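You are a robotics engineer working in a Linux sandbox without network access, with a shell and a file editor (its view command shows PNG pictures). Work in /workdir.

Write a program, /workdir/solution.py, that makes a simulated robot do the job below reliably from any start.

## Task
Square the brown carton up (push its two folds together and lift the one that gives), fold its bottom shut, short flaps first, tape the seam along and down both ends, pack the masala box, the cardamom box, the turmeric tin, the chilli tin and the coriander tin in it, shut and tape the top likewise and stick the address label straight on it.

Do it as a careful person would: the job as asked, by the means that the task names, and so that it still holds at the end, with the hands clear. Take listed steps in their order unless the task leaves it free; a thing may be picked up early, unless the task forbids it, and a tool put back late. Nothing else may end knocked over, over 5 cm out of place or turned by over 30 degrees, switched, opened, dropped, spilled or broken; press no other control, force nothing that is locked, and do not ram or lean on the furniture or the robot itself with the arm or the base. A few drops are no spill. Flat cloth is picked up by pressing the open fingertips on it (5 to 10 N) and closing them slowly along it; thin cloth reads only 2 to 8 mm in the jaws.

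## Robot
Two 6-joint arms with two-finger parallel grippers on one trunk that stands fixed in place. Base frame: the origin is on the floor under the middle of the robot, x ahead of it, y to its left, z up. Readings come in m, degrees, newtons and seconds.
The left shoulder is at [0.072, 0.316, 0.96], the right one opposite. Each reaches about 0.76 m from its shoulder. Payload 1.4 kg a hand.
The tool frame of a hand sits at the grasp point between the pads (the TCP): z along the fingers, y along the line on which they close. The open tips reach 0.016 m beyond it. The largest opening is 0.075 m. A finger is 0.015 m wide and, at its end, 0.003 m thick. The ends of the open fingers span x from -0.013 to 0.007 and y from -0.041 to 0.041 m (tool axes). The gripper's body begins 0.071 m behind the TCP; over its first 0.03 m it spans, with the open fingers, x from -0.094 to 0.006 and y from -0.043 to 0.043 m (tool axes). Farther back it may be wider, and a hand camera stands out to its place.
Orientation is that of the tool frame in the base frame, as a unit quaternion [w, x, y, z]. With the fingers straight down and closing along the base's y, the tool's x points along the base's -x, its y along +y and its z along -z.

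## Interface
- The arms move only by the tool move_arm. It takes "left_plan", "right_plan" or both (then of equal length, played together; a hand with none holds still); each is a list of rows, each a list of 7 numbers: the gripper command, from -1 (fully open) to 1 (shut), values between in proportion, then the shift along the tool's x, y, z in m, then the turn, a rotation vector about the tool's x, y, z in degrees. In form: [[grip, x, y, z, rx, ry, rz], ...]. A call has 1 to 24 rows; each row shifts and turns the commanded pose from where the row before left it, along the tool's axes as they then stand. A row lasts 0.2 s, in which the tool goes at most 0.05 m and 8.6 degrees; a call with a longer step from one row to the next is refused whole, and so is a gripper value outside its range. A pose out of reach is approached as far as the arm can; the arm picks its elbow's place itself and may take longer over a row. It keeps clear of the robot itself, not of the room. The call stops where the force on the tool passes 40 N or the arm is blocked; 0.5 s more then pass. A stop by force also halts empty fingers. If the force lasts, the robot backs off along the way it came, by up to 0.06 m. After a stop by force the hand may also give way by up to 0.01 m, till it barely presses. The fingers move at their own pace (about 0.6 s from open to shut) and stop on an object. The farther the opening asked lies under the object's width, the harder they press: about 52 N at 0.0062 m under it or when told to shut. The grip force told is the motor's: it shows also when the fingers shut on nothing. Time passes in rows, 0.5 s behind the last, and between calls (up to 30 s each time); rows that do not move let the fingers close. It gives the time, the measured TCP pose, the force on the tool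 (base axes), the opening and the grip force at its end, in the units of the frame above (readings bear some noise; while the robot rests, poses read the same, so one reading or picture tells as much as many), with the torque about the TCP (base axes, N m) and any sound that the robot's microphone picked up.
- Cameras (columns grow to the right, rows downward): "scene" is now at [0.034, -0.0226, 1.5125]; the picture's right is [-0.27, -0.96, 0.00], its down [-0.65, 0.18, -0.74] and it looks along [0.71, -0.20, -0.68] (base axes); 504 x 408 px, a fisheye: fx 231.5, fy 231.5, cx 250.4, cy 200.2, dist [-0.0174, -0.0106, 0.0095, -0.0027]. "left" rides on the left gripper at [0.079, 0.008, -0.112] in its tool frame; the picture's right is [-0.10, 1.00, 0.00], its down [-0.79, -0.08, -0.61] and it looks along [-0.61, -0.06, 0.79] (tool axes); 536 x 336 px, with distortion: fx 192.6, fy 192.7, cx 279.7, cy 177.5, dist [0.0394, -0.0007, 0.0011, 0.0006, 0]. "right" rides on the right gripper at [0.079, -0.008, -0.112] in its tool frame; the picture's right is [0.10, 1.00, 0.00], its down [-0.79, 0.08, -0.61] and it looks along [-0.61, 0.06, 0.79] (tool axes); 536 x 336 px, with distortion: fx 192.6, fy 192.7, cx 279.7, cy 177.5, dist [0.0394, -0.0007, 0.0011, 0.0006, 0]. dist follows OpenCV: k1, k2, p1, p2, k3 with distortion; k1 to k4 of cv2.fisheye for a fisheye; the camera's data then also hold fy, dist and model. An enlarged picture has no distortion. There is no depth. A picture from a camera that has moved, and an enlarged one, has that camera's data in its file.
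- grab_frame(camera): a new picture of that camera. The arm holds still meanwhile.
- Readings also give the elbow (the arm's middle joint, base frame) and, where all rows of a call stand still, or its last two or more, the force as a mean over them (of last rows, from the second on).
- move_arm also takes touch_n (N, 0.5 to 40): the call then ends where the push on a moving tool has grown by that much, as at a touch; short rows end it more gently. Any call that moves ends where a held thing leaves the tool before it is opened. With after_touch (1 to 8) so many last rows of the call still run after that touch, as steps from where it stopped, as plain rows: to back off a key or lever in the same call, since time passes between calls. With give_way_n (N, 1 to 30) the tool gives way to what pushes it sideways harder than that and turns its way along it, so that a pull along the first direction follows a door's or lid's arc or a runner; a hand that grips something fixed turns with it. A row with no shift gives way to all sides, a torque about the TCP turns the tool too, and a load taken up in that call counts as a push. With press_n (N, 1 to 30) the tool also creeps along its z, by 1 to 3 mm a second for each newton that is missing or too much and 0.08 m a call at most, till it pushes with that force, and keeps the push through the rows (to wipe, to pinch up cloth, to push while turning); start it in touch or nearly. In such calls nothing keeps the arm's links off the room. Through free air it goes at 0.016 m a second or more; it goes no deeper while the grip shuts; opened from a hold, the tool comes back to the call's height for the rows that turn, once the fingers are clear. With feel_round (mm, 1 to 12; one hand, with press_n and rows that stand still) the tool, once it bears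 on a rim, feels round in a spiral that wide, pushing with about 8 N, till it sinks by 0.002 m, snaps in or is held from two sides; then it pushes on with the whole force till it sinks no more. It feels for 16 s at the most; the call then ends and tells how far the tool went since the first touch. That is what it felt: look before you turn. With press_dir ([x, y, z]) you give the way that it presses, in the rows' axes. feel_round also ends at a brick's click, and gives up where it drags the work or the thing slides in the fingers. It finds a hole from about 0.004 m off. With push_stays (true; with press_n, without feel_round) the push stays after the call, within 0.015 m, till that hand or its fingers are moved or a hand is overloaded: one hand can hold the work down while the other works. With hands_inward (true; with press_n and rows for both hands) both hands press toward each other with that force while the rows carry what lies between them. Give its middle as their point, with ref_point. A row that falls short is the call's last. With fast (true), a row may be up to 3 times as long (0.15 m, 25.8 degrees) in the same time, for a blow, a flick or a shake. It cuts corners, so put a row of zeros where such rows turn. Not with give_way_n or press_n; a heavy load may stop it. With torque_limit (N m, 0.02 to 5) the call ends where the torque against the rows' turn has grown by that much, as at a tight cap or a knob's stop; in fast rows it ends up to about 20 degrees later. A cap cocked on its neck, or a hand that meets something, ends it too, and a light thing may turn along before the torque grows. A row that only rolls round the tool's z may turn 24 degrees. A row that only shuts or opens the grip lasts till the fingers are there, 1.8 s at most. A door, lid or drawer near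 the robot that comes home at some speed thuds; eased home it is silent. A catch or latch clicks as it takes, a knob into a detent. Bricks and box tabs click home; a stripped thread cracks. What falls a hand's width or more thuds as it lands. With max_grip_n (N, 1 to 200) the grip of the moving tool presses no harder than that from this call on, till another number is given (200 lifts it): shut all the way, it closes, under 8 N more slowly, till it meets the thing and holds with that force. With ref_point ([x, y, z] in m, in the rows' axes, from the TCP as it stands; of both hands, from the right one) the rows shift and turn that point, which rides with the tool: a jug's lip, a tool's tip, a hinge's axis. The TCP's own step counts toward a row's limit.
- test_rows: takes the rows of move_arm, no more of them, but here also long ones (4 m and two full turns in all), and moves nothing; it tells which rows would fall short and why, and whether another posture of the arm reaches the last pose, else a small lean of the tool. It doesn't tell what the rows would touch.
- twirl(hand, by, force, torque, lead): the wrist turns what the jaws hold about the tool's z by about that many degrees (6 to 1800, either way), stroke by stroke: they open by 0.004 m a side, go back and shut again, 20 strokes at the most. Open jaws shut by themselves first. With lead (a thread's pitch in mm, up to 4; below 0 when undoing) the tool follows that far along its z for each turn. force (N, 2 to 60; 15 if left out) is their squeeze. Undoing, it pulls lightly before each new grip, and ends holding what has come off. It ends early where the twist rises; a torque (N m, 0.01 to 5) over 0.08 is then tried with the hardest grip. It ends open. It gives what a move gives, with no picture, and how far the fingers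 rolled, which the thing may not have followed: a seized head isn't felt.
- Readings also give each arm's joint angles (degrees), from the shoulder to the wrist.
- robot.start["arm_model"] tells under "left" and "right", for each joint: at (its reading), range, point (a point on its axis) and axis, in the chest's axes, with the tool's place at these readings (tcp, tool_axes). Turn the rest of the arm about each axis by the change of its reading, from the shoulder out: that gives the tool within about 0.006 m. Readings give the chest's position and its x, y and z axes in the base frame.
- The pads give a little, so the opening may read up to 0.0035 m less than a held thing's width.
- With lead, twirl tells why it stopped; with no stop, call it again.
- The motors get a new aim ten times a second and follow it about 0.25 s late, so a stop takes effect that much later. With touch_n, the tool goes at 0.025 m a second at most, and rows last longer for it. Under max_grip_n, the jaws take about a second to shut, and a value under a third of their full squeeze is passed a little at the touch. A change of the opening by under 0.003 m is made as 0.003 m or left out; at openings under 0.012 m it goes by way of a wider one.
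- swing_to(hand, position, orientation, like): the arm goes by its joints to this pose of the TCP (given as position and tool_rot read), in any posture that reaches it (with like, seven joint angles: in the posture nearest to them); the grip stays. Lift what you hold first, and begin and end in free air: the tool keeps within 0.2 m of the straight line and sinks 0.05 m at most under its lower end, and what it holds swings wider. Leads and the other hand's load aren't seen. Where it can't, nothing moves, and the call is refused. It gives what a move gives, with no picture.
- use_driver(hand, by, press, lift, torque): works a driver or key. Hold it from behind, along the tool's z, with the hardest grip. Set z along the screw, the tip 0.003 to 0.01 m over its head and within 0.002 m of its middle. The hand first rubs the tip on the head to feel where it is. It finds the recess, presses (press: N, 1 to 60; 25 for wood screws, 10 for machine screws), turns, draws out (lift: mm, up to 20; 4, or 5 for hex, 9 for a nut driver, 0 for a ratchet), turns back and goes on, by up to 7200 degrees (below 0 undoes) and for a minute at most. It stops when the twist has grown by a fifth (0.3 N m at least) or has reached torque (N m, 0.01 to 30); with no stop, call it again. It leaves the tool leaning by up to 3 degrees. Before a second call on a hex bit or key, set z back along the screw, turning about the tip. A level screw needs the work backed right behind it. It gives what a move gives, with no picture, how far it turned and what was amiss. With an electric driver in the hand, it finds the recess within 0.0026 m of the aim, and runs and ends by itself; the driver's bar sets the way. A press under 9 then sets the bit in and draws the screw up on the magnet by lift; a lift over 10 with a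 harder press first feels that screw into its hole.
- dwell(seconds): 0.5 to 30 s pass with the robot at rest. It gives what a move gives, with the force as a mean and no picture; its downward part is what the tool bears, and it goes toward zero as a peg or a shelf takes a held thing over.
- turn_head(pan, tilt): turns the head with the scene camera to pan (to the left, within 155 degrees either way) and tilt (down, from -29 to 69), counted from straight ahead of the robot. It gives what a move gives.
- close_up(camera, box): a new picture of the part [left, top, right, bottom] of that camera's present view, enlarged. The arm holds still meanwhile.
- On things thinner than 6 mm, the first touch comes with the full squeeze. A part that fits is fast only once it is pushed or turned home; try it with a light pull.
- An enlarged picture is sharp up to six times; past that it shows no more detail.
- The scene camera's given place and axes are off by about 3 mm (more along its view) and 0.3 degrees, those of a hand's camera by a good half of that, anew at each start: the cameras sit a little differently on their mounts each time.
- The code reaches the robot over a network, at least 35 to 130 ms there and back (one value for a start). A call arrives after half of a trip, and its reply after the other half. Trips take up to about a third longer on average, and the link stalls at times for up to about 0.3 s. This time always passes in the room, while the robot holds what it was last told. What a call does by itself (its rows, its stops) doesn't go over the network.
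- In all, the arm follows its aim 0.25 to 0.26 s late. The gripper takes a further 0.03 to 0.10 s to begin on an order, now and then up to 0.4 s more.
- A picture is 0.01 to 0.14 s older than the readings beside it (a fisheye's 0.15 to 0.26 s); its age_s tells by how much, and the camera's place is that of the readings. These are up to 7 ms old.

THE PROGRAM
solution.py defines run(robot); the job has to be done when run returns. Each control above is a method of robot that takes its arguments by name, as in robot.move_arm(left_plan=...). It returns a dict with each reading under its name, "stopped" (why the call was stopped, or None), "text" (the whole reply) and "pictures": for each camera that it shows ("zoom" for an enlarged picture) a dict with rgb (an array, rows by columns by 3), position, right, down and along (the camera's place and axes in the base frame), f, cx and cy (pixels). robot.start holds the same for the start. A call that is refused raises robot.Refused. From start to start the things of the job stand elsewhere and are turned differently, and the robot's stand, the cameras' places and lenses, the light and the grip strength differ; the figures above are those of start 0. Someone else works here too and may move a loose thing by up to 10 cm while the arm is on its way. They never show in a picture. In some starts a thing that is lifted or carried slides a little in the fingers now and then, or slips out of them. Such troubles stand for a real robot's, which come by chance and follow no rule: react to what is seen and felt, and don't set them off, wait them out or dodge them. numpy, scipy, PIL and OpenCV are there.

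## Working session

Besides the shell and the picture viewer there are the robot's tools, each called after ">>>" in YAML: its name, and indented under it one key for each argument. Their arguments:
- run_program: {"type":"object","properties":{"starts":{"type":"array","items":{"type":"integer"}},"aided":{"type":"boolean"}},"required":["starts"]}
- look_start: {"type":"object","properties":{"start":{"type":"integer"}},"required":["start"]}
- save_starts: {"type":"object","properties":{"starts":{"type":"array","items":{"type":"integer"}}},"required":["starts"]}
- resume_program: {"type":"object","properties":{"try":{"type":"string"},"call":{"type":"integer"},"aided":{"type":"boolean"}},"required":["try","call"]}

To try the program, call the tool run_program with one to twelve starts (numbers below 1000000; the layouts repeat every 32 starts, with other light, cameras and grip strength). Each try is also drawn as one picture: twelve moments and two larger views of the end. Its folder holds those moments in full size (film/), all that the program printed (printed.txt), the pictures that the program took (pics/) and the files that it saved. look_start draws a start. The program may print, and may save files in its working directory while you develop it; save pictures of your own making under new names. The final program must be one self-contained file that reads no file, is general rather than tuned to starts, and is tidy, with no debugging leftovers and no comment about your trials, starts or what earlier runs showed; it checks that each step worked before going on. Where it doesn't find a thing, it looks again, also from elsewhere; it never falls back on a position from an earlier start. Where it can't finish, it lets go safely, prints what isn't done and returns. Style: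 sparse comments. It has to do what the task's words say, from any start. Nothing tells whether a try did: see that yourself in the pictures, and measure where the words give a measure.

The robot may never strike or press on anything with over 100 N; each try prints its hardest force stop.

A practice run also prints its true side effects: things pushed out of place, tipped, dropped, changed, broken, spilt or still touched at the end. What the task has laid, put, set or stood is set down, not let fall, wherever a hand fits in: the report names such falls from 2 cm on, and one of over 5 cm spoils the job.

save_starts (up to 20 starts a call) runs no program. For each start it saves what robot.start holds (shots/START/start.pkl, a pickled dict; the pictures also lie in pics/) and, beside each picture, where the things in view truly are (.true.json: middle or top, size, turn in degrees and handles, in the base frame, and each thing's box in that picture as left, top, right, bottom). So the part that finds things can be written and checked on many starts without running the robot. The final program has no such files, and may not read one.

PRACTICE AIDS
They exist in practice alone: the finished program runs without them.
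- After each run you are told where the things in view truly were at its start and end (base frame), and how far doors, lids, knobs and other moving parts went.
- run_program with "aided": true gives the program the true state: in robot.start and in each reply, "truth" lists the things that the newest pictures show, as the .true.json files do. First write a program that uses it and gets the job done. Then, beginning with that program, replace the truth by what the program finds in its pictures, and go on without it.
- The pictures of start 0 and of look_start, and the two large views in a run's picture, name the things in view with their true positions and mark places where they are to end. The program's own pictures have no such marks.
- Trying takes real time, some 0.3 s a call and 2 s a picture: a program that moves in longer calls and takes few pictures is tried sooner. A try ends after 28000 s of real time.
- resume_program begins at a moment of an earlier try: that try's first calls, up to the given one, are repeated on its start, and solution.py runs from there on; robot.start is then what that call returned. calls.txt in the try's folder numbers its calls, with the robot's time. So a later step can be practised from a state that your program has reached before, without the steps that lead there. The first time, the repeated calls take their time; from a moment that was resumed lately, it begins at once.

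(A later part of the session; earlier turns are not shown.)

```bash
cd /workdir/dev; cat see.py
```

```text
LENGTH, WIDTH, HEIGHT, FLAP = 0.22, 0.15, 0.101, 0.076
BLUE = vec(86, 103, 117)
PACKET, TIN = vec(0.085, 0.048, 0.036), vec(0.054, 0.054, 0.041)
GOODS = {'masala box': (PACKET, 13, 29, 0.47), 'cardamom box': (PACKET, 155, 192, 0.37), 'turmeric tin': (TIN, 39, 56, 0.56),
         'chilli tin': (TIN, -14, 12, 0.48), 'coriander tin': (TIN, 66, 125, 0.3)}
LABEL = vec(0.114, 0.076, 0.0)
LABEL_Z = TABLE + 0.075
CORNERS = np.array([[i, j, k] for i in (-0.5, 0.5) for j in (-0.5, 0.5) for k in (-0.5, 0.5)])
RING = np.array([[np.cos(a) / 2, np.sin(a) / 2, k] for a in np.linspace(0, 2 * np.pi, 20, endpoint=False) for k in (-0.5, 0.5)])


def placed(parts, pose, z=TABLE):
    """Point sets of a thing's convex parts, taken from its own frame to the pose x, y, yaw."""
    return [p @ yawed(pose[2]).T + (pose[0], pose[1], z) for p in parts]


class Picture(View):
    """A view whose colours are balanced on the table's blue."""

    def __init__(self, pic, blue=None, mount=np.zeros(6)):
        super().__init__(pic)
        self.o, self.R = self.o + mount[:3], Rot.from_rotvec(mount[3:]).as_matrix() @ self.R
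        self.blue = self.table_colour() if blue is None else blue
        rgb = (cv2.GaussianBlur(self.rgb, (0, 0), 0.7) * (BLUE / self.blue)).astype(np.float32)
        self.hue, self.sat, self.val = cv2.split(cv2.cvtColor(rgb / 255, cv2.COLOR_RGB2HSV))
        r, g, b = cv2.split(np.log(rgb + 4))
        self.warm = r - b
        tint = np.log(BLUE + 4)
        off = np.hypot(r - b - tint[0] + tint[2], 1.5 * (g - b - tint[1] + tint[2]))
        self.table = (np.clip(1.9 - off / 0.11, 0, 1) * (self.val > 0.14)).astype(np.float32)
        self.free = np.ones(self.val.shape, np.float32)

    def cover(self, centres, radii):
        """Leaves out of all fits what these balls hide."""
        for c, r in zip(centres, radii):
            if (c - self.o) @ self.R[:, 2] > 0.02:
                rim = self.project(c + 2 * r * (RING[::2] * (1, 1, 0)) @ tool(c - self.o, self.R[:, 1]).T)
                cv2.fillConvexPoly(self.free, np.clip(rim, -5000, 5000).astype(np.int32), 0)

    def ignore(self, other, mask):
        """Leaves out of all fits what the mask marks in another picture from the same place."""
        h, w = self.free.shape
        uv = other.project(self.o + self.rays(np.stack(np.meshgrid(np.arange(0, w, 3), np.arange(0, h, 3)), -1) + 1))
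        self.free *= 1 - cv2.resize(cv2.remap(mask.astype(np.float32), uv.astype(np.float32), None, cv2.INTER_LINEAR), (w, h))
        return self

    def table_colour(self):
        h, w = self.rgb.shape[:2]
        u = self.project([(x, y, TABLE) for x in np.arange(0.33, 0.86, 0.01) for y in np.arange(-0.58, 0.62, 0.01)
                          if (vec(x, y, TABLE) - self.o) @ self.R[:, 2] > 0.05]).astype(int)
        u = u[(u >= 0).all(1) & (u < (w, h)).all(1)]
        seen = cv2.blur(self.rgb, (3, 3))[u[:, 1], u[:, 0]] + 1.0
        seen = seen[seen[:, 1] > 0.7 * np.median(seen[:, 1])]
        cold = seen[:, 2] / seen[:, 0]
        return np.median(seen[cold > 0.9 * np.percentile(cold, 80)], 0)

    def coloured(self, low, high, sat):
        return ((self.hue - low) % 360 < high - low) & (self.sat > sat) & (self.val > 0.13)

    def card(self):
        """Speaks for cardboard (1) or for bare table (-1) at each pixel."""
        return (np.clip(self.warm / 0.12 - 1, 0, 1) * self.coloured(18, 65, 0.1) - self.table).astype(np.float32)

    def mask(self, parts):
        mask = np.zeros(self.rgb.shape[:2], np.uint8)
        for part in parts:
            cv2.fillConvexPoly(mask, cv2.convexHull(np.clip(self.project(part) * 16, -1e5, 1e5).astype(np.int32)), 1, shift=4)
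        return mask

    def total(self, score, parts):
        mask = self.mask(parts)
        return cv2.mean(score, mask)[0] * cv2.countNonZero(mask)

    def share(self, score, parts):
        return cv2.mean(score.astype(np.float32), self.mask(parts) & (self.free > 0))[0]

    def fit(self, score, shape, guesses, steps, rounds=5, keep=1):
        """The parameters whose outline takes in the most score, sought from the best few guesses."""
        score = score.astype(np.float32) * self.free
        moves = np.diag(steps)[np.array(steps) > 0]
        moves = [*moves, *(0.7 * (a + s * b) for i, a in enumerate(moves[:4]) for b in moves[:i] for s in (-1, 1))]

        def climb(best, x, size):
            for _ in range(12):
                before = best
                for d in (s * size * m for m in moves for s in (-1, 1)):
                    if (g := self.total(score, shape(x + d))) > best:
                        best, x = g, x + d
                if best == before:
                    break
            return best, x

        found = [(self.total(score, shape(g)), np.array(g, float)) for g in guesses]
        for k in range(rounds):
            found = [climb(*f, 0.5 ** k) for f in sorted(found, key=lambda f: -f[0])[:1 if k else keep]]
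        return found[0][1]

    def blobs(self, mask, z, join=5):
        """Area in square metres and place of each patch of the mask, if it lies level at height z; the largest first."""
        grown = cv2.dilate(mask.astype(np.uint8), np.ones((join, join), np.uint8))
        count, index = cv2.connectedComponents(grown)
        found = []
        for k in np.flatnonzero(np.bincount(index[mask], minlength=count) > 12):
            uv = np.argwhere((index == k) & mask)[:, ::-1]
            p = self.on_plane(uv.mean(0), z)
            if self.rays(uv.mean(0))[2] < 0:
                d = p - self.o
                found.append((len(uv) * (d @ self.R[:, 2]) ** 3 / self.K[0, 0] ** 2 / -d[2], p))
        return sorted(found, key=lambda k: -k[0])


PLATE = (0.156, -0.0745, 0.412, -0.409, 0.89)


def find_mount(pic):
    """The head camera's error in place and turn, from the edges of the robot's own base plate."""
    front, back, left, right, z = PLATE
    marks = [((x, y, z), d) for x, d in ((front, X), (back, -X)) for y in np.linspace(-0.39, 0.39, 36) if x > 0 or abs(y) > 0.12]
    marks += [((x, y, z), d) for y, d in ((left, Y), (right, -Y)) for x in np.linspace(-0.066, 0.148, 28)]
    at, out = (np.array(m) for m in zip(*(m for m in marks if pic.free[tuple(pic.project(m[0]).astype(int)[::-1])])))
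    k = np.arange(-0.022, 0.0221, 0.0005)
    uv = pic.project(at[:, None] + k[:, None] * out[:, None]).astype(np.float32)
    line = cv2.remap(pic.rgb.astype(np.float32).sum(2), uv, None, cv2.INTER_LINEAR)
    rise = np.clip(line[:, 12:] - line[:, :-12], 0.01, None) ** 4
    rays = at + out * (rise @ k[6:-6] / rise.sum(1))[:, None] - pic.o

    def misses(m):
        d, o = Rot.from_rotvec(m[3:]).apply(rays), pic.o + m[:3]
        off = ((o + d * (z - o[2]) / d[:, 2:] - at) * out).sum(1) / 0.0008
        return np.r_[np.sign(off) * np.sqrt(np.log1p(off ** 2)), m / (0.003, 0.003, 0.004, 0.004, 0.004, 0.004)]

    return least_squares(misses, np.zeros(6), x_scale=0.003).x


def find_table(pic):
    """The table's front edge, its right and left ends, and the foot of the card that stands on it."""
    xs, ys = np.arange(0.1, 1.2, 0.004), np.arange(-1.0, 1.0, 0.004)
    uv = pic.project(np.stack([*np.meshgrid(xs, ys, indexing='ij'), np.full((len(xs), len(ys)), TABLE)], -1))
    top = cv2.remap((pic.table * (pic.val > 0.25)).astype(np.float32), uv.astype(np.float32), None, cv2.INTER_LINEAR) > 0.5
    index = cv2.connectedComponents(cv2.morphologyEx(top.astype(np.uint8), cv2.MORPH_OPEN, np.ones((3, 3), np.uint8)))[1]
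    top = index == np.bincount(index[index > 0]).argmax()
    front, back = xs[top.sum(1) > 70][[0, -1]]
    right, left = ys[top.sum(0) > 50][[0, -1]]
    seen_to = (top * xs[:, None]).max(0)
    hidden = (seen_to < back - 0.08) & (ys > right + 0.1) & (ys < left - 0.1)
    if hidden.sum() < 20:
        return front + 0.005, right, left, (back, 0.0, 0.01)
    foot = np.percentile(seen_to[hidden], 40)
    return front + 0.005, right, left, (foot, *ys[hidden & (seen_to < foot + 0.045)][[0, -1]])


def goods_shape(name, pose, base=TABLE):
    size = GOODS[name][0]
    return placed([(RING if size is TIN else CORNERS) * size], pose, base + size[2] / 2)


def goods_colour(pic, name):
    """Where its colour shows, where that cannot be shaded cardboard, and what speaks for or against it at each pixel."""
    own = pic.coloured(*GOODS[name][1:])
    sure = own & ~(pic.coloured(24, 39, 0) & (pic.sat < 0.66))
    return own, sure, np.where(own, 1.3 + 0.7 * sure, 0.7 * (pic.val > 0.3) - 1.4 * pic.table - 1.2 * pic.coloured(29, 48, 0.3) * (pic.sat < 0.62))


def find_goods(pic, name, where):
    """Pose of a packet or tin that stands on the table at a place that where accepts."""
    (own, _, score), packet = goods_colour(pic, name), GOODS[name][0] is PACKET
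    found = []
    for area, p in [k for k in pic.blobs(own, TABLE + 0.025, 9) if 0.0002 < k[0] < 0.009 and where(k[1])][:4]:
        guesses = [(*p[:2], a) for a in (range(0, 180, 15) if packet else [0])]
        pose = pic.fit(score, lambda x: goods_shape(name, x), guesses, (0.008, 0.008, 10 * packet))
        found.append((pic.share(score, goods_shape(name, pose)), pose))
    fits, pose = max(found, key=lambda k: k[0], default=(0, None))
    return pose if fits > 0.45 else None


def find_goods_near(pic, name, pose, base=TABLE):
    """How far it is from where it should be, across the line of sight, and how far it is turned."""
    score = goods_colour(pic, name)[2]
    across = tool(lifted(pose, base + 0.02) - pic.o, pic.R[:, 0])[:, :2]

    def shape(x):
        return [goods_shape(name, pose + (0, 0, x[2]), base)[0] + across @ x[:2]]

    x = pic.fit(score, shape, [(a, b, 0) for a in (-0.015, 0, 0.015) for b in (-0.015, 0, 0.015)], (0.006, 0.006, 6 * (GOODS[name][0] is PACKET)), 4)
    if DEBUG: print(name, x.round(3), round(pic.share(score, shape(x)), 2))  #D
    return (across @ x[:2], x[2]) if pic.share(score, shape(x)) > 0.45 else None


def find_held(pic, name, near, base):
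    score = goods_colour(pic, name)[2]
    guesses = [near + (x, y, 0) for x in (-0.012, 0, 0.012) for y in (-0.012, 0, 0.012)]
    pose = pic.fit(score, lambda x: goods_shape(name, x, base), guesses, (0.005, 0.005, 0), 3)
    return pose if pic.share(score, goods_shape(name, pose, base)) > 0.45 else None


DEBUG = False  #D
GUN_RED = [RING * (0.071, 0.071, 0.002) + (0.037, 0.0085, 0.056), CORNERS * (0.124, 0.022, 0.021) + (-0.0897, -0.0178, 0.029)]
GUN_ROLL = [RING * (0.11, 0.11, 0.048) + (0.037, 0.0085, 0.029)]


def find_gun(pic, where, guesses=None):
    red, roll = pic.coloured(-14, 14, 0.5), pic.coloured(20, 48, 0.58)
    score = red - 0.5 * pic.table - 0.5 * roll
    guesses = guesses or [(*(p - yawed(a) @ part.mean(0))[:2], a) for area, p in pic.blobs(red, TABLE + 0.05)[:4] if area > 0.001 and where(p)
                          for part in GUN_RED for a in range(0, 360, 8)]
    if guesses:
        pose = pic.fit(score, lambda x: placed(GUN_RED, x), guesses, (0.008, 0.008, 4))
        if pic.share(score, placed(GUN_RED, pose)) > 0.4:
            return pose


def find_slip(pic, p, R, grip):
    """The hand's new grip on the gun, if the handle has slid or tipped between the pads."""
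    score = np.where(pic.coloured(-16, 14, 0.45), 1, -1.0 * (pic.val > 0.16)) * pic.free

    def slid(x):
        return grip[0] + (x[0], 0, x[1]), rot(Y, x[2]) @ grip[1]

    def shape(x):
        at, Q = slid(x)
        return [p + (part - at) @ Q @ R.T for part in GUN_RED]

    x = pic.fit(score, shape, [(d, 0, a) for d in np.arange(-0.1, 0.03, 0.02) for a in range(-40, 41, 10)], (0.006, 0.003, 3), 4, 3)
    print('grip', (1000 * x[:2]).round(), x[2].round(1), round(pic.total(score, shape((0, 0, 0)))), round(pic.total(score, shape(x))))  #D
    if pic.total(score, shape((0, 0, 0))) < 0.75 * pic.total(score, shape(x)):
        return slid(x)


def find_label(pic, where):
    """Pose of the label on its feeder; the yaw points from its free end into the feeder."""
    white = (pic.val > 0.5) & (pic.sat < 0.2)
    dark = (pic.val < 0.32) & (pic.sat < 0.3)
    score = cv2.morphologyEx(white.astype(np.uint8), cv2.MORPH_CLOSE, np.ones((5, 5), np.uint8)) * 1.5 - 0.5
    guesses = [(*p[:2], a) for area, p in pic.blobs(white, LABEL_Z) if 0.003 < area < 0.012 and where(p) for a in range(0, 180, 10)]
    if guesses:
        pose = pic.fit(score, lambda x: placed([CORNERS * LABEL], x, LABEL_Z), guesses, (0.006, 0.006, 4))
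        if pic.share(score, placed([CORNERS * LABEL], pose, LABEL_Z)) > 0.5:
            ends = [pic.share(dark, placed([CORNERS * (0.02, 0.1, 0) + s * 0.072 * X], pose, LABEL_Z)) for s in (1, -1)]
            return vec(*pose[:2], wrap(pose[2] + 180 * (ends[1] > ends[0] + 0.2 or pose[2] > 90 and ends[0] < ends[1] + 0.2)))


FLAT = [CORNERS * (HEIGHT + 2 * FLAP, LENGTH + WIDTH - 0.002, 0.004) + 0.006 * Z]


def find_flat(pic, where):
    """Pose of the flat carton; with yaw 0 the fold that lifts is on the right."""
    score = pic.card() - 1.5 * pic.coloured(0, 60, 0.62)
    guesses = [(*p[:2], a) for area, p in pic.blobs(score > 0.5, TABLE) if area > 0.03 and where(p) for a in range(-90, 90, 10)]
    if guesses:
        pose = pic.fit(score, lambda x: placed(FLAT, x), guesses, (0.016, 0.016, 5), 6)
        slots = [min(pic.share(pic.val, placed([CORNERS * (0.05, 0.003, 0) + (x, y, 0.01)], pose)) for y in s * np.arange(0.023, 0.048, 0.002))
                 for s in (1, -1) for x in (-0.09, 0.09)]
        if pic.share(score, placed(FLAT, pose)) > 0.4:
            return vec(*pose[:2], wrap(pose[2] + 180 * (sum(slots[2:]) < 0.85 * sum(slots[:2]))))


def tube_shape(pose):
    """The carton on its long wall, with the short walls raised by pose[3]; x, y and yaw are those that it had when flat."""
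    s, c = sincos(pose[3])
    ends = ((LENGTH + WIDTH) / 2, (WIDTH - LENGTH) / 2)
    return placed([np.array([(x, y - up * WIDTH * c + 0.0015 * np.sign(y), up * (WIDTH * s + 0.004))
                             for x in (-HEIGHT / 2 - FLAP, HEIGHT / 2 + FLAP) for y in ends for up in (0, 1)])], pose)


def carton_places(pic, score, z, near):
    return [p for area, p in pic.blobs(score * pic.free > 0.5, z)[:2] if area > 0.01 and np.linalg.norm(p[:2] - near[:2]) < 0.3]


def find_tube(pic, near):
    score = pic.card() - 1.5 * pic.coloured(0, 60, 0.62)
    places = [near, *(p + d * Y for p in carton_places(pic, score, TABLE + 0.05, near) for d in (-0.06, -0.03, 0))]
    guesses = [(*p[:2], near[2] + turn, a) for p in places for turn in (-10, 0, 10) for a in range(2, 100, 14)]
    pose = pic.fit(score, lambda x: tube_shape((*x[:3], min(x[3], 100))), guesses, (0.012, 0.012, 4, 6))
    return pose if pic.share(score, tube_shape(pose)) > 0.5 else None


def box_shape(pose, rim):
    """The standing carton: x, y, yaw, its shear, and how far the flaps lean in (short left and right, long far and near)."""
    long, short = (LENGTH / 2 + 0.002) * X, yawed(-pose[3]) @ Y * -(WIDTH / 2 + 0.002)
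    parts = [] if rim > TABLE + 0.15 else [np.array([i * long + j * short for i in (-1, 1) for j in (-1, 1)])]
    for angle, middle, half in zip(pose[4:], (long, -long, short, -short), (short, -short, -long, long)):
        s, c = sincos(min(angle, 90))
        lean, top = FLAP * (c * Z - s * unit(np.cross(Z, half))), (rim - TABLE) * Z
        parts.append(np.array([middle + k * half + h for k in (-1, 1) for h in (0 * Z, top)]))
        parts.append(np.array([middle + k * half + top + h for k in (-0.98, 0.98) for h in (0 * Z, lean)]))
    return placed(parts, pose)


def carton_score(pic):
    return (2 * np.clip(pic.card(), 0, 1) - np.clip(pic.val / 0.15 - 0.6, 0, 1) - 2 * pic.coloured(-20, 18, 0.5)).astype(np.float32)


def upended_shape(pose):
    """The carton on its end, open toward the robot."""
    return placed([CORNERS * (FLAP + HEIGHT, WIDTH + 0.004, LENGTH + 0.004)], pose, TABLE + LENGTH / 2)


def find_upended(pic, near):
    score = carton_score(pic)
    guesses = [(*p[:2], near[2] + turn) for p in (near, *carton_places(pic, score, TABLE + 0.15, near)) for turn in range(-40, 41, 10)]
    pose = pic.fit(score, upended_shape, guesses, (0.012, 0.012, 5))
    return pose if pic.share(score, upended_shape(pose)) > 0.5 else None


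def find_box(pic, near, rim, flaps, span=45):
    score = carton_score(pic)
    loose = max(flaps) < 35 and rim > TABLE + 0.15
    places = [near, *carton_places(pic, score, (rim + TABLE) / 2 + 0.02, near)]
    guesses = [(*p[:2], near[2] + turn, shear, *flaps) for p in places for turn in range(-span, span + 1, 15) for shear in (0, -30, 30)[:1 + 2 * loose]]
    pose = pic.fit(score, lambda x: box_shape(x, rim), guesses, (0.012, 0.012, 5, 6 * loose, 0, 0, 0, 0), 3, 1 + span // 15)
    pose = pic.fit(score, lambda x: box_shape(x, rim), [pose], (0.004, 0.004, 2, 2 * loose, *(10 * (a < 60) for a in flaps)), 4)
    pose[2] = near[2] + wrap(pose[2] - near[2], 180)
    return pose if pic.share(score, box_shape(pose, rim)) > 0.5 else None


def flaps_raised(pic, pose, rim):
    """How much cardboard shows where each long flap would stick out, if it had sprung back."""
    shut, far, near = (pic.mask(box_shape((*pose, 0, 90, 90, *flaps), rim)) for flaps in ((90, 90), (47, 90), (90, 47)))
    around = (cv2.dilate(shut, np.ones((7, 7), np.uint8)) == 0) * pic.free
    return [(np.clip(pic.card(), 0, 1) * around * up).sum() / ((around * up).sum() + 20) for up in (far, near)]


def find_label_near(pic, near):
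    """Middle of the label at close range, where its size tells how far off it is."""
    score = 2.0 * cv2.morphologyEx(((pic.val > 0.45) & (pic.sat < 0.2)).astype(np.uint8), cv2.MORPH_CLOSE, np.ones((9, 9), np.uint8)) - 1
    middle = lifted(near, LABEL_Z)

    def shape(x):
        return [placed([CORNERS * LABEL], x, LABEL_Z)[0] + x[3] * unit(middle - pic.o)]

    x = pic.fit(score, shape, [(*near, 0)], (0.006, 0.006, 4, 0.01))
    if pic.share(score, shape(x)) > 0.75 and abs(wrap(x[2] - near[2])) < 12:
        return shape(x)[0].mean(0)


def label_shape(edge, yaw, slope, droop):
    """The label leads off from the middle of its held edge at that slope, and bends down by droop."""
    s, c = sincos(slope + droop * (1 - np.linspace(0.93, 0.07, 7) ** 3))
    spine = np.vstack([np.zeros(3), np.cumsum(np.c_[c, 0 * c, -s], 0) * LABEL[0] / 7])
    return placed([np.array([p + k * LABEL[1] * Y for p in pair for k in (-0.5, 0.5)]) for pair in zip(spine, spine[1:])], (*edge[:2], yaw), edge[2])


def paper(pic):
    """Speaks for the printed label or for the carton at each pixel."""
    white = cv2.morphologyEx(((pic.val > 0.42) & (pic.sat < 0.24) & (pic.table < 0.1)).astype(np.uint8), cv2.MORPH_CLOSE, np.ones((7, 7), np.uint8))
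    return np.where(white, 1, -np.abs(pic.card()))


def find_held_label(pic, edge, yaw):
    """The middle of the held edge, and the yaw."""
    score = paper(pic)

    def shape(x):
        return label_shape(edge + (*x[:2], 0), yaw + x[2], *x[3:])

    x = pic.fit(score, shape, [(a, b, 0, 16, 35) for a in (-0.012, 0, 0.012) for b in (-0.012, 0, 0.012)], (0.004, 0.004, 3, 6, 8))
    print('held label', x.round(3), pic.share(score, shape(x)))  #D
    return vec(*(edge[:2] + x[:2]), yaw + x[2]) if pic.share(score, shape(x)) > 0.5 else None


def find_stuck_label(pic, near, z):
    score = paper(pic)
    guesses = [near + (x, y, a) for x in (-0.03, 0, 0.03) for y in (-0.03, 0, 0.03) for a in (-15, 0, 15)]
    pose = pic.fit(score, lambda x: placed([CORNERS * LABEL], x, z), guesses, (0.008, 0.008, 4))
    return pose, pic.share(score, placed([CORNERS * LABEL], pose, z))
```

```bash
cd /workdir/dev; sed -n 1,520p job.py
```

```text
class Failed(Exception):
    pass


BENCH = (0.435, 0.02, 149.0)


class Box:
    """The standing carton: t runs along the seam to the robot's left, n across it away from the robot."""

    def __init__(self, x, y, yaw, rim):
        self.c, self.yaw = vec(x, y, rim), yaw
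        self.t = yawed(yaw) @ X
        self.n = np.cross(self.t, Z)

    def at(self, s=0.0, w=0.0, h=0.0):
        return self.c + s * self.t + w * self.n + h * Z

    def local(self, p):
        return (p - self.c) @ np.column_stack([self.t, self.n, Z])

    def block(self, above, around=0.0):
        high = self.c[2] + above - TABLE
        return [(self.at(h=above - high / 2), yawed(self.yaw), vec(LENGTH + around, WIDTH + around, high))]


def slab(pose, size, shift=(0, 0, 0)):
    """The block of a thing that stands on the table."""
    return vec(*pose[:2], TABLE + size[2] / 2) + yawed(pose[2]) @ shift, yawed(pose[2]), np.array(size)


def fingertip(arm, tip, R, push=None):
    """Waypoint that puts the shut fingers' tip there, pushing with that force."""
    p = tip - 0.016 * R[:, 2]
    return (*((p, R) if push is None else arm.loaded(p, R, (push, tip))), 1)


class Bench(Body):
    """Knows where things are on the table."""

    def __init__(self, robot):
        super().__init__(robot)
        self.goods = {}
        self.gun = self.label = self.flat = None

    def rest(self, *arms):
        for a in arms or (self.L, self.R):
            p = vec(0.0, 0.54 if a is self.L else -0.44, 0.96)
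            if np.linalg.norm(a.p - p) > 0.04:
                self.travel({a: (p, down(105 * a.side))})

    def get_clear(self, a):
        a.resync()
        ways = (Z,) if len(a.load) else (Z - a.R[:, 2], Z)
        places = np.array([a.p] + [a.p + d * way for d in (0.04, 0.08, 0.12) for way in ways])
        leant = np.array([a.leant(p, a.R) for p in places])
        k = np.argmax(np.minimum(self.room(a, a.chain.ik(places, leant)[0], a.gap), 0.02))
        if k:
            self.go(a, places[k], leant[k], step=0.02, strict=False)

    def set_down_here(self, a):
        a.resync()
        with suppress(Upset):
            self.go(a, lifted(a.p, TABLE + 0.02), step=0.005, touch_n=12)
        a.let_go()
        self.go(a, grip=opening(a.gap + 0.025))
        self.get_clear(a)

    def back_off(self):
        """Takes the hands clear; what they carry goes back where it came from."""
        arms = sorted((self.L, self.R), key=lambda a: len(a.load))
        for a in arms:
            a.resync()
        self.move({a: [(None, None, a.grip if len(a.load) else min(a.grip, opening(a.gap + 0.025)))] for a in arms}, strict=False)
        for a in arms:
            for _ in range(3):
                with suppress(Upset):
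                    self.get_clear(a)
                    if a.put_back:
                        a.put_back()
                    if not len(a.load):
                        self.rest(a)
                    break
            if a.put_back:
                self.set_down_here(a)

    def persist(self, step, *args, tries=4):
        for left in range(tries, 0, -1):
            try:
                return step(*args)
            except Upset as trouble:
                print('UPSET', step.__name__, args[:1], trouble)  #D
                self.back_off()
                if left == 1:
                    raise Failed(str(trouble))

    def attempt(self, step, *args):
        """Runs a step whose outcome is then looked at."""
        try:
            step(*args)
            self.rest()
        except Upset as trouble:
            print('UPSET', step.__name__, trouble)  #D
            self.back_off()

    def until(self, done, failure, step, *args, tries=5):
        for _ in range(tries):
            self.attempt(step, *args)
            if done():
                return
            print('AGAIN', failure)  #D
        raise Failed(failure)

    def without_arms(self, pic, spare=0.008):
        for a in (self.L, self.R):
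            centres, radii = a.balls(a.q, a.gap, loaded=False)
            pic.cover(centres[0], radii + spare)
        return pic

    def look(self, at, half=80):
        """An enlarged picture from the head."""
        u = np.clip(self.whole.project(at), half, np.array(self.whole.rgb.shape[1::-1]) - half)
        reply = self.robot.close_up(camera='scene', box=[float(v) for v in (*(u - half), *(u + half))])
        pic = self.without_arms(Picture(reply['pictures']['zoom'], self.whole.blue, self.mount))
        shot(self, pic, reply)  #D
        return pic

    def glance(self, arm, blue=None):
        reply = self.robot.grab_frame(camera=arm.name)
        pic = Picture(reply['pictures'][arm.name], blue)
        shot(self, pic, reply)  #D
        return pic

    def on_table(self, p):
        x, low, high = self.card
        return self.edge - 0.02 < p[0] < (x - 0.01 if low - 0.02 < p[1] < high + 0.02 else 0.85) and self.ends[0] < p[1] < self.ends[1]

    def survey(self):
        self.blocks['unseen'] = [slab((0.6, 0, 0), (0.8, 1.5, 0.09)), slab((0.8, 0, 0), (0.3, 0.6, 0.3)), slab((0.3, -0.72, 0), (1.5, 0.2, 1))]
        self.take(self.robot.turn_head(pan=0, tilt=58))
        self.rest()
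        frame = self.robot.grab_frame(camera='scene')['pictures']['scene']
        self.mount = find_mount(self.without_arms(Picture(frame)))
        self.whole = Picture(frame, mount=self.mount)
        shot(self, self.whole)  #D
        self.edge, *self.ends, self.card = find_table(self.whole)
        x, low, high = self.card
        del self.blocks['unseen']
        self.blocks['card'] = [(vec(x, (low + high) / 2, TABLE) + rot(Y, 20) @ (0.06, 0, 0.15), rot(Y, 20), vec(0.12, high - low, 0.3))]
        upright = self.whole.mask([CORNERS * (0.08, high - low, 0.3) + (x + 0.05, (low + high) / 2, TABLE + 0.15)])
        self.drawings = cv2.dilate(upright & (self.whole.card() > 0.1), np.ones((3, 3), np.uint8))
        self.blocks['wall'] = [slab((0.3, self.ends[0] - 0.12, 0), (1.5, 0.2, 1))]
        print('table', round(self.edge, 3), np.round(self.ends, 3), np.round(self.card, 3), (1000 * self.mount).round(1))  #D
        self.see_goods(*GOODS)
        self.see_tools()
        self.see_flat()
        self.gun_home = self.gun

    def search(self, what, places, find):
        """Looks at one place after the other till find makes something of the picture."""
        for at, half in places:
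            self.picture = self.look(vec(*at, TABLE + 0.03), half)
            if (found := find(self.picture)) is not None:
                return found
            for a in (self.L, self.R):
                if not len(a.load) and self.room(a, a.q, a.gap)[0] > 0.01:
                    self.rest(a)
        raise Failed(f'{what} is not to be seen')

    def note(self, name, pose):
        size = GOODS[name][0]
        self.goods[name] = pose
        self.blocks[name] = [slab(pose, size)] if size is PACKET else [slab((*pose[:2], a), size * (1, 0.45, 1)) for a in (0, 60, 120)]

    def see_goods(self, *names):
        missing = list(names)

        def find(pic):
            for name in list(missing):
                if (pose := find_goods(pic, name, lambda p: self.on_table(p) and p[1] > -0.12)) is not None:
                    err(self, name, pose)  #D
                    self.note(name, pose)
                    missing.remove(name)
            return None if missing else True

        self.search('one of the goods', (((0.42, 0.33), 100), ((0.35, 0.5), 65), ((0.6, 0.3), 65), ((0.45, 0.05), 80)), find)

    def note_gun(self, pose):
        self.gun = pose
        self.blocks['gun'] = [slab(pose, (0.112, 0.112, 0.058), (0.037, 0.0085, 0)), slab(pose, (0.14, 0.026, 0.042), (-0.084, -0.0178, 0)),
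                              slab(pose, (0.08, 0.05, 0.058), (0.115, -0.038, 0))]

    def see_tools(self):
        def find(pic):
            gun, label = find_gun(pic, self.on_table), find_label(pic, lambda p: self.on_table(p) and p[1] < -0.1)
            if gun is not None and label is not None:
                err(self, 'red tape gun', gun), err(self, 'address label', label)  #D
                self.note_gun(gun)
                self.label = label
                self.blocks['feeder'] = [slab(label, (0.12, 0.118, 0.075), (0.026, 0, 0)), slab(label, (0.114, 0.076, 0.075))]
                return True

        self.search('the tape gun or the label', (((0.42, -0.35), 85), ((0.45, -0.35), 115)), find)

    def see_flat(self):
        self.flat = self.search('the flat carton', (((0.42, 0.04), 85), ((0.45, 0.04), 115)), lambda pic: find_flat(pic, self.on_table))
        self.tube = vec(*self.flat, 2)
        self.blocks['carton'] = [slab(self.flat, (0.253, 0.37, 0.012))]
        err(self, 'flat', self.flat)  #D


GRASP_Z = TABLE + 0.028


class Handler(Bench):
    """Picks up and sets down the packets and tins with the left hand."""

    def best_pose(self, p, R, cost, gap, ignore, clear=0.012):
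        """Index of the cheapest of these left-hand poses that is in reach, also from above, and has room."""
        L = self.L
        q, margin = L.chain.ik(p, R)
        ok = np.flatnonzero(np.minimum(margin, L.margin(p + 0.05 * Z, R)) > 4)
        cost = cost + np.abs(q[:, 5]) * 0.6
        ok = ok[np.argsort(cost[ok])][:400]
        if len(ok):
            room = self.room(L, q[ok], gap, ignore=('table', 'carton', *ignore))
            if room.max() > 0:
                return ok[np.argmin(cost[ok] + 300 * np.maximum(clear - room, 0) + 50 * (room < 0))]

    def grasp(self, name, pitches, rolls=(0,)):
        """Orientation in which to take it, and its turn against the hand; None if there is none."""
        pose = self.goods[name]
        p = vec(*pose[:2], GRASP_Z)
        if GOODS[name][0] is TIN:
            yaws = [(heading(p - self.L.chain.base) + a, 0) for a in range(-90, 91, 15)]
        else:
            yaws = [(pose[2] + k + a, abs(a) / 7) for k in (0, 180) for a in (0, -11, 11, -22, 22)]
        ways = [(yawed(y) @ rot(Y, -a) @ rot(X, r) @ down(), c + abs(a - pitches[0]) / 10 + abs(r) / 4, a)
                for y, c in yaws for a in pitches for r in rolls]
        R, cost, pitch = (np.array(v) for v in zip(*ways))
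        k = self.best_pose(np.tile(p, (len(R), 1)), R, cost, 0.075, (name,))
        return None if k is None else (R[k], pitch[k])

    def pick(self, name, way):
        L, pose = self.L, self.goods[name]
        aim, (R, pitch) = vec(*pose[:2], GRASP_Z), way
        self.travel({L: (aim + 0.055 * Z, R, -1)})
        self.settle(L, within=0.004)
        off, turned = find_goods_near(self.glance(L), name, pose) or (Z, 0)
        across = unit(R[:, 1] * (1, 1, 0))
        print('hover', name, pitch, round(1000 * off @ across), round(1000 * np.linalg.norm(off)), round(turned))  #D
        if abs(off @ across) > 0.02 or np.linalg.norm(off) > 0.03 or abs(turned) > 15 + pitch / 3:
            raise Upset(f'the {name} has been moved')
        aim = aim + across * (off @ across)
        self.go(L, aim, step=0.014)
        self.go(L, grip=1, max_grip_n=25)
        st(self, 'grip', L)  #D
        if not 0.03 < L.gap < 0.068:
            raise Upset(f'the {name} was missed')
        del self.blocks[name]
        L.load, L.put_back = np.array([[x, 0, 0.004, 0.026] for x in (-0.02, 0.02)]), lambda: self.lay(name, pose, aim, R)
        self.go(L, aim + 0.045 * Z, step=0.025)

    def put(self, p, gap=0.075):
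        L = self.L
        self.go(L, p + 0.008 * Z, step=0.014)
        self.go(L, p - np.clip(L.p[2] - L.cp[2], -0.004, 0.008) * Z, step=0.008)
        st(self, 'put', L)  #D
        L.let_go()
        self.go(L, grip=opening(gap))

    def lay(self, name, pose, p, R):
        self.travel({self.L: (p + 0.045 * Z, R)})
        self.settle(self.L, within=0.004)
        self.put(p - 0.001 * Z)
        self.note(name, pose)
        self.go(self.L, p + 0.06 * Z)

    def set_aside(self, name, zones):
        """Moves it to a free place near the left arm that lies in none of the zones."""
        L = self.L
        old = self.goods[name]
        way = self.grasp(name, range(0, 60, 8), (0, -12, 12))
        if way is None:
            raise Failed(f'the {name} is out of reach')
        spots = np.array([(x, y, GRASP_Z) for x in np.arange(self.edge + 0.045, 0.6, 0.015) for y in np.arange(0.3, self.ends[1] - 0.05, 0.015)])
        size = 0.03 if GOODS[name][0] is TIN else 0.045
        spots = spots[np.min([outside(spots, *k) for k in zones], axis=0) > size + 0.012]
        spare = np.min([np.full(len(spots), 1.0)] + [outside(spots, *k) for n in self.goods if n != name for k in self.blocks[n]], axis=0) - size
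        reach = np.linalg.norm((spots - L.chain.base)[:, :2], axis=1)
        cost = 100 * np.maximum(0.04 - spare, 0) + 40 * np.maximum(reach - (0.44 if size < 0.04 else 0.5), 0) + 1e3 * (spare < 0.008)
        cost += 3 * np.linalg.norm(spots[:, :2] - old[:2], axis=1) + 40 * np.maximum(0.27 - reach, 0)
        ahead = heading(np.cross(way[0][:, 1], Z))
        ways = [(spots[k], yawed(y - ahead) @ way[0], cost[k], y) for k in np.argsort(cost)[:40]
                for y in heading(spots[k] - L.chain.base) + vec(0, -20, 20, -40, 40)]
        p, R, cost, yaw = (np.array(v) for v in zip(*ways))
        if (k := self.best_pose(p, R, cost, 0.075, (name,))) is None:
            raise Failed(f'there is no free place for the {name}')
        self.pick(name, way)
        self.lay(name, vec(*p[k, :2], yaw[k] * (size > 0.04)), p[k], R[k])

    def clear(self, zones):
        for _ in range(12):
            inside = [n for n, pose in self.goods.items() if min(outside(goods_shape(n, pose)[0], *k).min() for k in zones) < -0.004]
            if not inside:
                return
            try:
                self.set_aside(min(inside, key=lambda n: (self.grasp(n, range(0, 60, 8), (0, -12, 12)) is None, -self.goods[n][1])), zones)
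            except Upset as trouble:
                print('UPSET', trouble)  #D
                self.back_off()
                self.see_goods(*self.goods)
        raise Failed('the goods could not be moved out of the way')


BENCH_ZONE = slab((0.41, 0.035, 0), (0.42, 0.47, 0.2))


class Squarer(Handler):
    """Makes a standing tube of the flat carton."""

    def flat_goal(self):
        """Where the right hand has room at the fold."""
        x = max(0.385, self.edge + 0.08)
        for y in np.arange(0, 0.16, 0.01):
            q, _ = self.R.chain.ik(vec(x + 0.01, y - 0.21, TABLE + 0.018), rot(X, -4) @ down())
            if self.room(self.R, q, 0, ignore=('table', 'carton', *GOODS))[0] > 0.016:
                break
        return vec(x, y, 0)

    def flat_zones(self):
        goal = self.flat_goal()
        way = [self.flat + (goal - self.flat) * (min(2 * s, 1), min(2 * s, 1), s) for s in np.linspace(0, 1, 9)]
        return [BENCH_ZONE, slab(goal, (0.15, 0.16, 0.2), (0.04, 0.25, 0)), slab(goal, (0.29, 0.49, 0.2), (0, 0.025, 0)),
                *(slab(pose, (0.28, 0.4, 0.2)) for pose in way)]

    def slide_flat(self):
        """Draws the flat carton in front of the robot, under a fingertip of each hand."""
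        arms = (self.L, self.R)
        for _ in range(5):
            self.see_flat()
            off = self.flat_goal() - self.flat
            if -0.025 < off[0] < 0.015 and -0.025 < off[1] < 0.008 and abs(off[2]) < 6:
                return
            self.clear(self.flat_zones())
            by = np.clip(off[2], -42, 42)

            def tip(a, s):
                return lifted(self.flat + off * min(1.6 * s, 1), TABLE + 0.008) + yawed(by * (s - 0.5)) @ vec(-0.03, 0.095 * a.side, 0)

            def press(a, s, h=0.0, force=0.0, draw=0.0):
                push = draw * unit(tip(a, s) - tip(a, s - 0.5) + 1e-6) - force * Z
                return fingertip(a, tip(a, s) + h * Z, a.leant(tip(a, s) + 0.07 * Z, down()), push)

            self.travel({a: press(a, 0, 0.04) for a in arms})
            self.settle(*arms, within=0.004)
            deep = self.feel({a: press(a, 0) for a in arms}, -Z)
            self.move({a: [press(a, s, -deep[a], 7, 3.5) for s in np.linspace(0, 1, 6)[1:]] for a in arms}, step=0.016, rest=1)
            st(self, 'drawn')  #D
            self.move({a: [press(a, 1, -deep[a], 3), press(a, 1, 0.05)] for a in arms}, step=0.016)
            self.rest()
        raise Failed('the flat carton could not be drawn into reach')

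    def see_tube(self, near):
        self.tube = self.search('the carton', ((near[:2] + (0.02, 0.05), 85), (near[:2], 115)),
                                lambda pic: find_tube(pic.ignore(self.whole, self.drawings), near))
        s, c = sincos(self.tube[3])
        self.blocks['carton'] = [slab(self.tube, (0.253, LENGTH + WIDTH * abs(c), WIDTH * s + 0.005), (0, 0.075 - 0.075 * c, 0))]
        err(self, 'tube', self.tube)  #D

    def backstop(self, pose, force, off=0.0, h=0.0):
        """The left fingertip on the table at the fold that stays down."""
        F = yawed(pose[2])
        tip = vec(*pose[:2], self.floor + h) + F @ vec(0, 0.187 + off, 0)
        return fingertip(self.L, tip, F @ rot(X, -48) @ rot(Y, -5) @ down(), F @ vec(0, -force, -7 * (force > 0)))

    def lift_fold(self, tilt, squeeze):
        """Pushes the folds together and raises the right one."""
        L, R, pose = self.L, self.R, self.flat
        F = yawed(pose[2])
        fold, self.floor = vec(*pose[:2], TABLE) - 0.187 * F[:, 1], TABLE

        def push(force, inward, up, lean, onto=0.0):
            tip = fold + F @ vec(0, inward, up)
            return fingertip(R, tip, R.leant(tip + 0.016 * Z, F @ rot(X, lean) @ rot(Y, -5) @ down()), F @ vec(0, force, -onto))

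        def arc(angle, force):
            s, c = sincos(angle)
            return push(force, WIDTH * (1 - c), WIDTH * s - 0.004, 10)

        self.travel({L: self.backstop(pose, 0, 0.018, 0.03), R: push(0, -0.016, 0.04, 6)})
        self.settle(L, R)
        deep = self.feel({L: self.backstop(pose, 0, 0.018), R: push(0, -0.016, 0, tilt)}, -Z)
        self.floor, fold = TABLE - deep[L], fold - deep[R] * Z
        self.move({L: [self.backstop(pose, 7)], R: [push(7, 0, 0, tilt, 3)]}, step=0.006, rest=1)
        print('deep', deep.values()), st(self, 'touch')  #D
        fold = fold + F[:, 1] * ((R.tip - fold) @ F[:, 1])
        pose = pose + F[:, 1] * ((L.tip - lifted(pose, 0)) @ F[:, 1] - 0.187)
        self.move({L: [self.backstop(pose, f) for f in (14, squeeze, squeeze, squeeze)],
                   R: [push(14, 0, 0.015, tilt), push(squeeze, 0, 0.02, tilt), push(squeeze, 0, 0.022, tilt + 6), push(squeeze, 0, 0.025, tilt + 12)]},
                  step=0.005, turn=2, rest=1, strict=False)
        st(self, 'squeezed'), tr(self, 'now', 'brown carton')  #D
        angles = (22, 38, 55, 72, 88, 72, 55, 40)
        self.move({L: [self.backstop(pose, 6)] * len(angles), R: [arc(a, 8 if k < 2 else 4) for k, a in enumerate(angles)]}, step=0.014)
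        tr(self, 'now', 'brown carton')  #D
        self.move({L: [self.backstop(pose, 0, 0.015, 0.004), self.backstop(pose, 0, 0.05, 0.07)], R: [push(0, -0.01, 0.075, 10), push(0, -0.02, 0.16, 10)]}, step=0.02)

    def overbend(self, most):
        """Shears the tube past square, so that it springs back to square."""
        L, R, pose = self.L, self.R, self.tube.copy()
        F = yawed(pose[2])

        def hook(angle, h=0.0, back=0.0, push=(0, 0, 0)):
            s, c = sincos(angle)
            corner = vec(*pose[:2], TABLE) + F @ vec(0, -0.037 - WIDTH * c - back, WIDTH * s + np.interp(angle, (50, 80), (0, 0.0065)) + h)
            Rh = R.leant(corner + vec(0, 0.02, 0.02), F @ rot(X, np.interp(angle, (70, 110), (30, 20))) @ rot(Y, -10) @ down(), 3)
            ahead, up = Rh[:, 1] @ F[:, 1], Rh[2, 1]
            upper = corner + 0.042 * (ahead + up * min(c / s, up / ahead)) * F[:, 1]
            return (*R.loaded(upper - Rh @ vec(0, 0.021, 0.016), Rh, (F @ push, corner)), opening(0.042))

        start = np.clip(pose[3], 18, 90)
        self.travel({L: self.backstop(pose, 0, 0.025, 0.03), R: hook(start, 0.035, 0.03)})
        self.settle(L, R)
        self.move({L: [self.backstop(pose, 0, 0.02, 0.002), self.backstop(pose, 0, 0, 0.002)], R: [hook(start, 0, 0.03), hook(start, 0, 0.006)]}, step=0.01)
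        angles = np.linspace(start, 100, 5)[1:]
        self.move({L: [self.backstop(pose, 3)] * 4, R: [hook(a, push=(0, 3, -np.interp(a, (50, 90), (0, 10)))) for a in angles]}, step=0.014, rest=1)
        st(self, 'hooked'), tr(self, 'now', 'brown carton')  #D
        pose[:3] += F[:, 1] * np.clip((L.tip - lifted(pose, 0)) @ F[:, 1] - 0.187, 0, 0.02)
        self.move({L: [self.backstop(pose, 0, 0.04, 0.03), self.backstop(pose, 0, 0.13, 0.12)]})
        self.rest(L)
        self.move({R: [hook(a, push=(0, 1, -10)) for a in np.linspace(100, most, 5)[1:]]}, step=0.012, rest=8)
        st(self, 'over', R), tr(self, 'now', 'brown carton')  #D
        self.move({R: [hook(120), hook(100, 0.004), hook(80, 0.01), hook(75, 0.05, 0.03)]}, step=0.016)

    def square(self):
        lifts, bends = [(-4, 23), (-8, 26), (0, 26), (-4, 29), (-4, 26)], [136, 141, 145, 145]
        while lifts and bends:
            if self.tube[3] < 15 or self.tube[3] < 45 and np.linalg.norm((self.tube[:3] - self.flat_goal()) * (1, 1, 0.003)) > 0.06:
                self.persist(self.slide_flat)
                self.clear(self.flat_zones())
                self.attempt(self.lift_fold, *lifts.pop(0))
            else:
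                self.clear([slab(self.tube, (0.15, 0.16, 0.2), (0.04, 0.24, 0)), slab(self.tube, (0.29, 0.49, 0.2), (0, 0.025, 0)), BENCH_ZONE])
                self.attempt(self.overbend, bends.pop(0))
            self.see_tube(self.tube)
            if self.tube[3] > 78:
                return
        raise Failed('the carton does not stay square')


ROLLER = vec(0.1425, -0.0505, 0.029)
CARRY_GRIP = (vec(-0.085, -0.0178, 0.026), down())
TAPE_GRIP = (vec(-0.047, -0.0178, 0.027), rot(Y, -15) @ tool(-Z, X))
GRIPS = [(vec(x, -0.0178, 0.026), yawed(a) @ rot(Y, b) @ rot(X, c) @ down())
         for b in (0, -18, 18, -36, 36) for c in (0, -18, 18) for x in (-0.085, -0.11) for a in (0, 180)]
GUN_BALLS = np.array([(x, -0.0178, 0.029, 0.017) for x in np.linspace(-0.14, -0.03, 6)]
                     + [(0.037 + 0.04 * np.cos(a), 0.0085 + 0.04 * np.sin(a), z, 0.015) for a in np.linspace(0, 6, 12) for z in (0.014, 0.044)]
                     + [(x, y, z, 0.012) for x, y in ((0.1425, -0.0505), (0.12, -0.04), (0.1, -0.03)) for z in (0.011, 0.047)])


def gun_hold(pose, grip, h=0.0):
    return vec(*pose[:2], TABLE + h) + yawed(pose[2]) @ grip[0], yawed(pose[2]) @ grip[1]


class Gunner(Squarer):
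    """Handles the tape gun with the right hand."""

    def gun_room(self, poses):
        """At 1 the gun lies well on the table and clear of everything."""
        balls = np.array([placed([GUN_BALLS[:, :3]], k)[0] for k in poses])
        spare = [np.min([(outside(balls, *k) - GUN_BALLS[:, 3]).min(1) for k in blocks], axis=0) for blocks in
                 (self.blocks['feeder'] + self.blocks['card'], Box(*BENCH, TABLE + HEIGHT).block(0) + self.blocks['carton'])]
        return np.min([spare[0] / 0.016, spare[1] / 0.035, (balls[:, 6:, 0].min(1) - self.edge) / 0.012], axis=0)

    def parking(self):
        """A place for the gun, clear of the carton, at which the hand can take it either way round."""
        poses = np.array([(x, y, a) for x in np.arange(0.3, 0.5, 0.015) for y in np.arange(-0.3, -0.12, 0.015) for a in range(-75, -24, 5)])
        holds = [[np.array(v) for v in zip(*(gun_hold(k, grip, h) for k in poses))] for grip in (CARRY_GRIP, TAPE_GRIP) for h in (0, 0.065)]
        margin = np.min([self.R.margin(*hold) for hold in holds], axis=0)
        worth = np.minimum(margin / 6, self.gun_room(poses)).clip(None, 1.5) - np.linalg.norm(poses[:, :2] - (0.37, -0.24), axis=1)
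        for k in np.argsort(-worth)[:60]:
            if worth[k] > 0.2 and self.ease(poses[k], (CARRY_GRIP, TAPE_GRIP)).min() > 0.9:
                print('parking', poses[k], worth[k].round(2))  #D
                return poses[k]
        raise Failed('there is no room for the tape gun')

    def take_gun(self, grip):
        R = self.R
        p, Rg = gun_hold(self.gun, grip)
        self.travel({R: (p + 0.06 * Z, Rg, opening(0.056))})
        self.settle(R)
        pic = self.without_arms(self.glance(R), 0.002)
        seen = find_gun(pic, lambda q: True, [self.gun])
        off = None if seen is None else Rg.T @ (gun_hold(seen, grip)[0] - p)
        print('gun hover', seen is not None and ((1000 * off).round(), round(wrap(seen[2] - self.gun[2]), 1)))  #D
        if off is None or np.linalg.norm(off) > 0.022 or abs(wrap(seen[2] - self.gun[2])) > 12:
            raise Upset('the tape gun has been moved')
        p = p + 0.7 * off[1] * Rg[:, 1]
        self.go(R, p, step=0.012)
        self.go(R, grip=1, max_grip_n=200)
        st(self, 'gun', R)  #D
        if not 0.015 < R.gap < 0.04:
            raise Upset('the tape gun was missed')
        del self.blocks['gun']
        self.hold_gun(grip)
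        self.taping, self.tint, R.put_back = grip is TAPE_GRIP, pic.blue, partial(self.lay_gun, self.gun)
        self.go(R, p + 0.06 * Z, step=0.02)

    def hold_gun(self, grip):
        self.grip, self.R.load = grip, np.c_[(GUN_BALLS[:, :3] - grip[0]) @ grip[1], GUN_BALLS[:, 3]]

    def gun_slid(self):
        R = self.R
        if self.taping and (grip := find_slip(self.without_arms(self.glance(R, self.tint), 0.002), R.p, R.R, self.grip)):
            self.hold_gun(grip)
            return True

    def on_gun(self, points):
```

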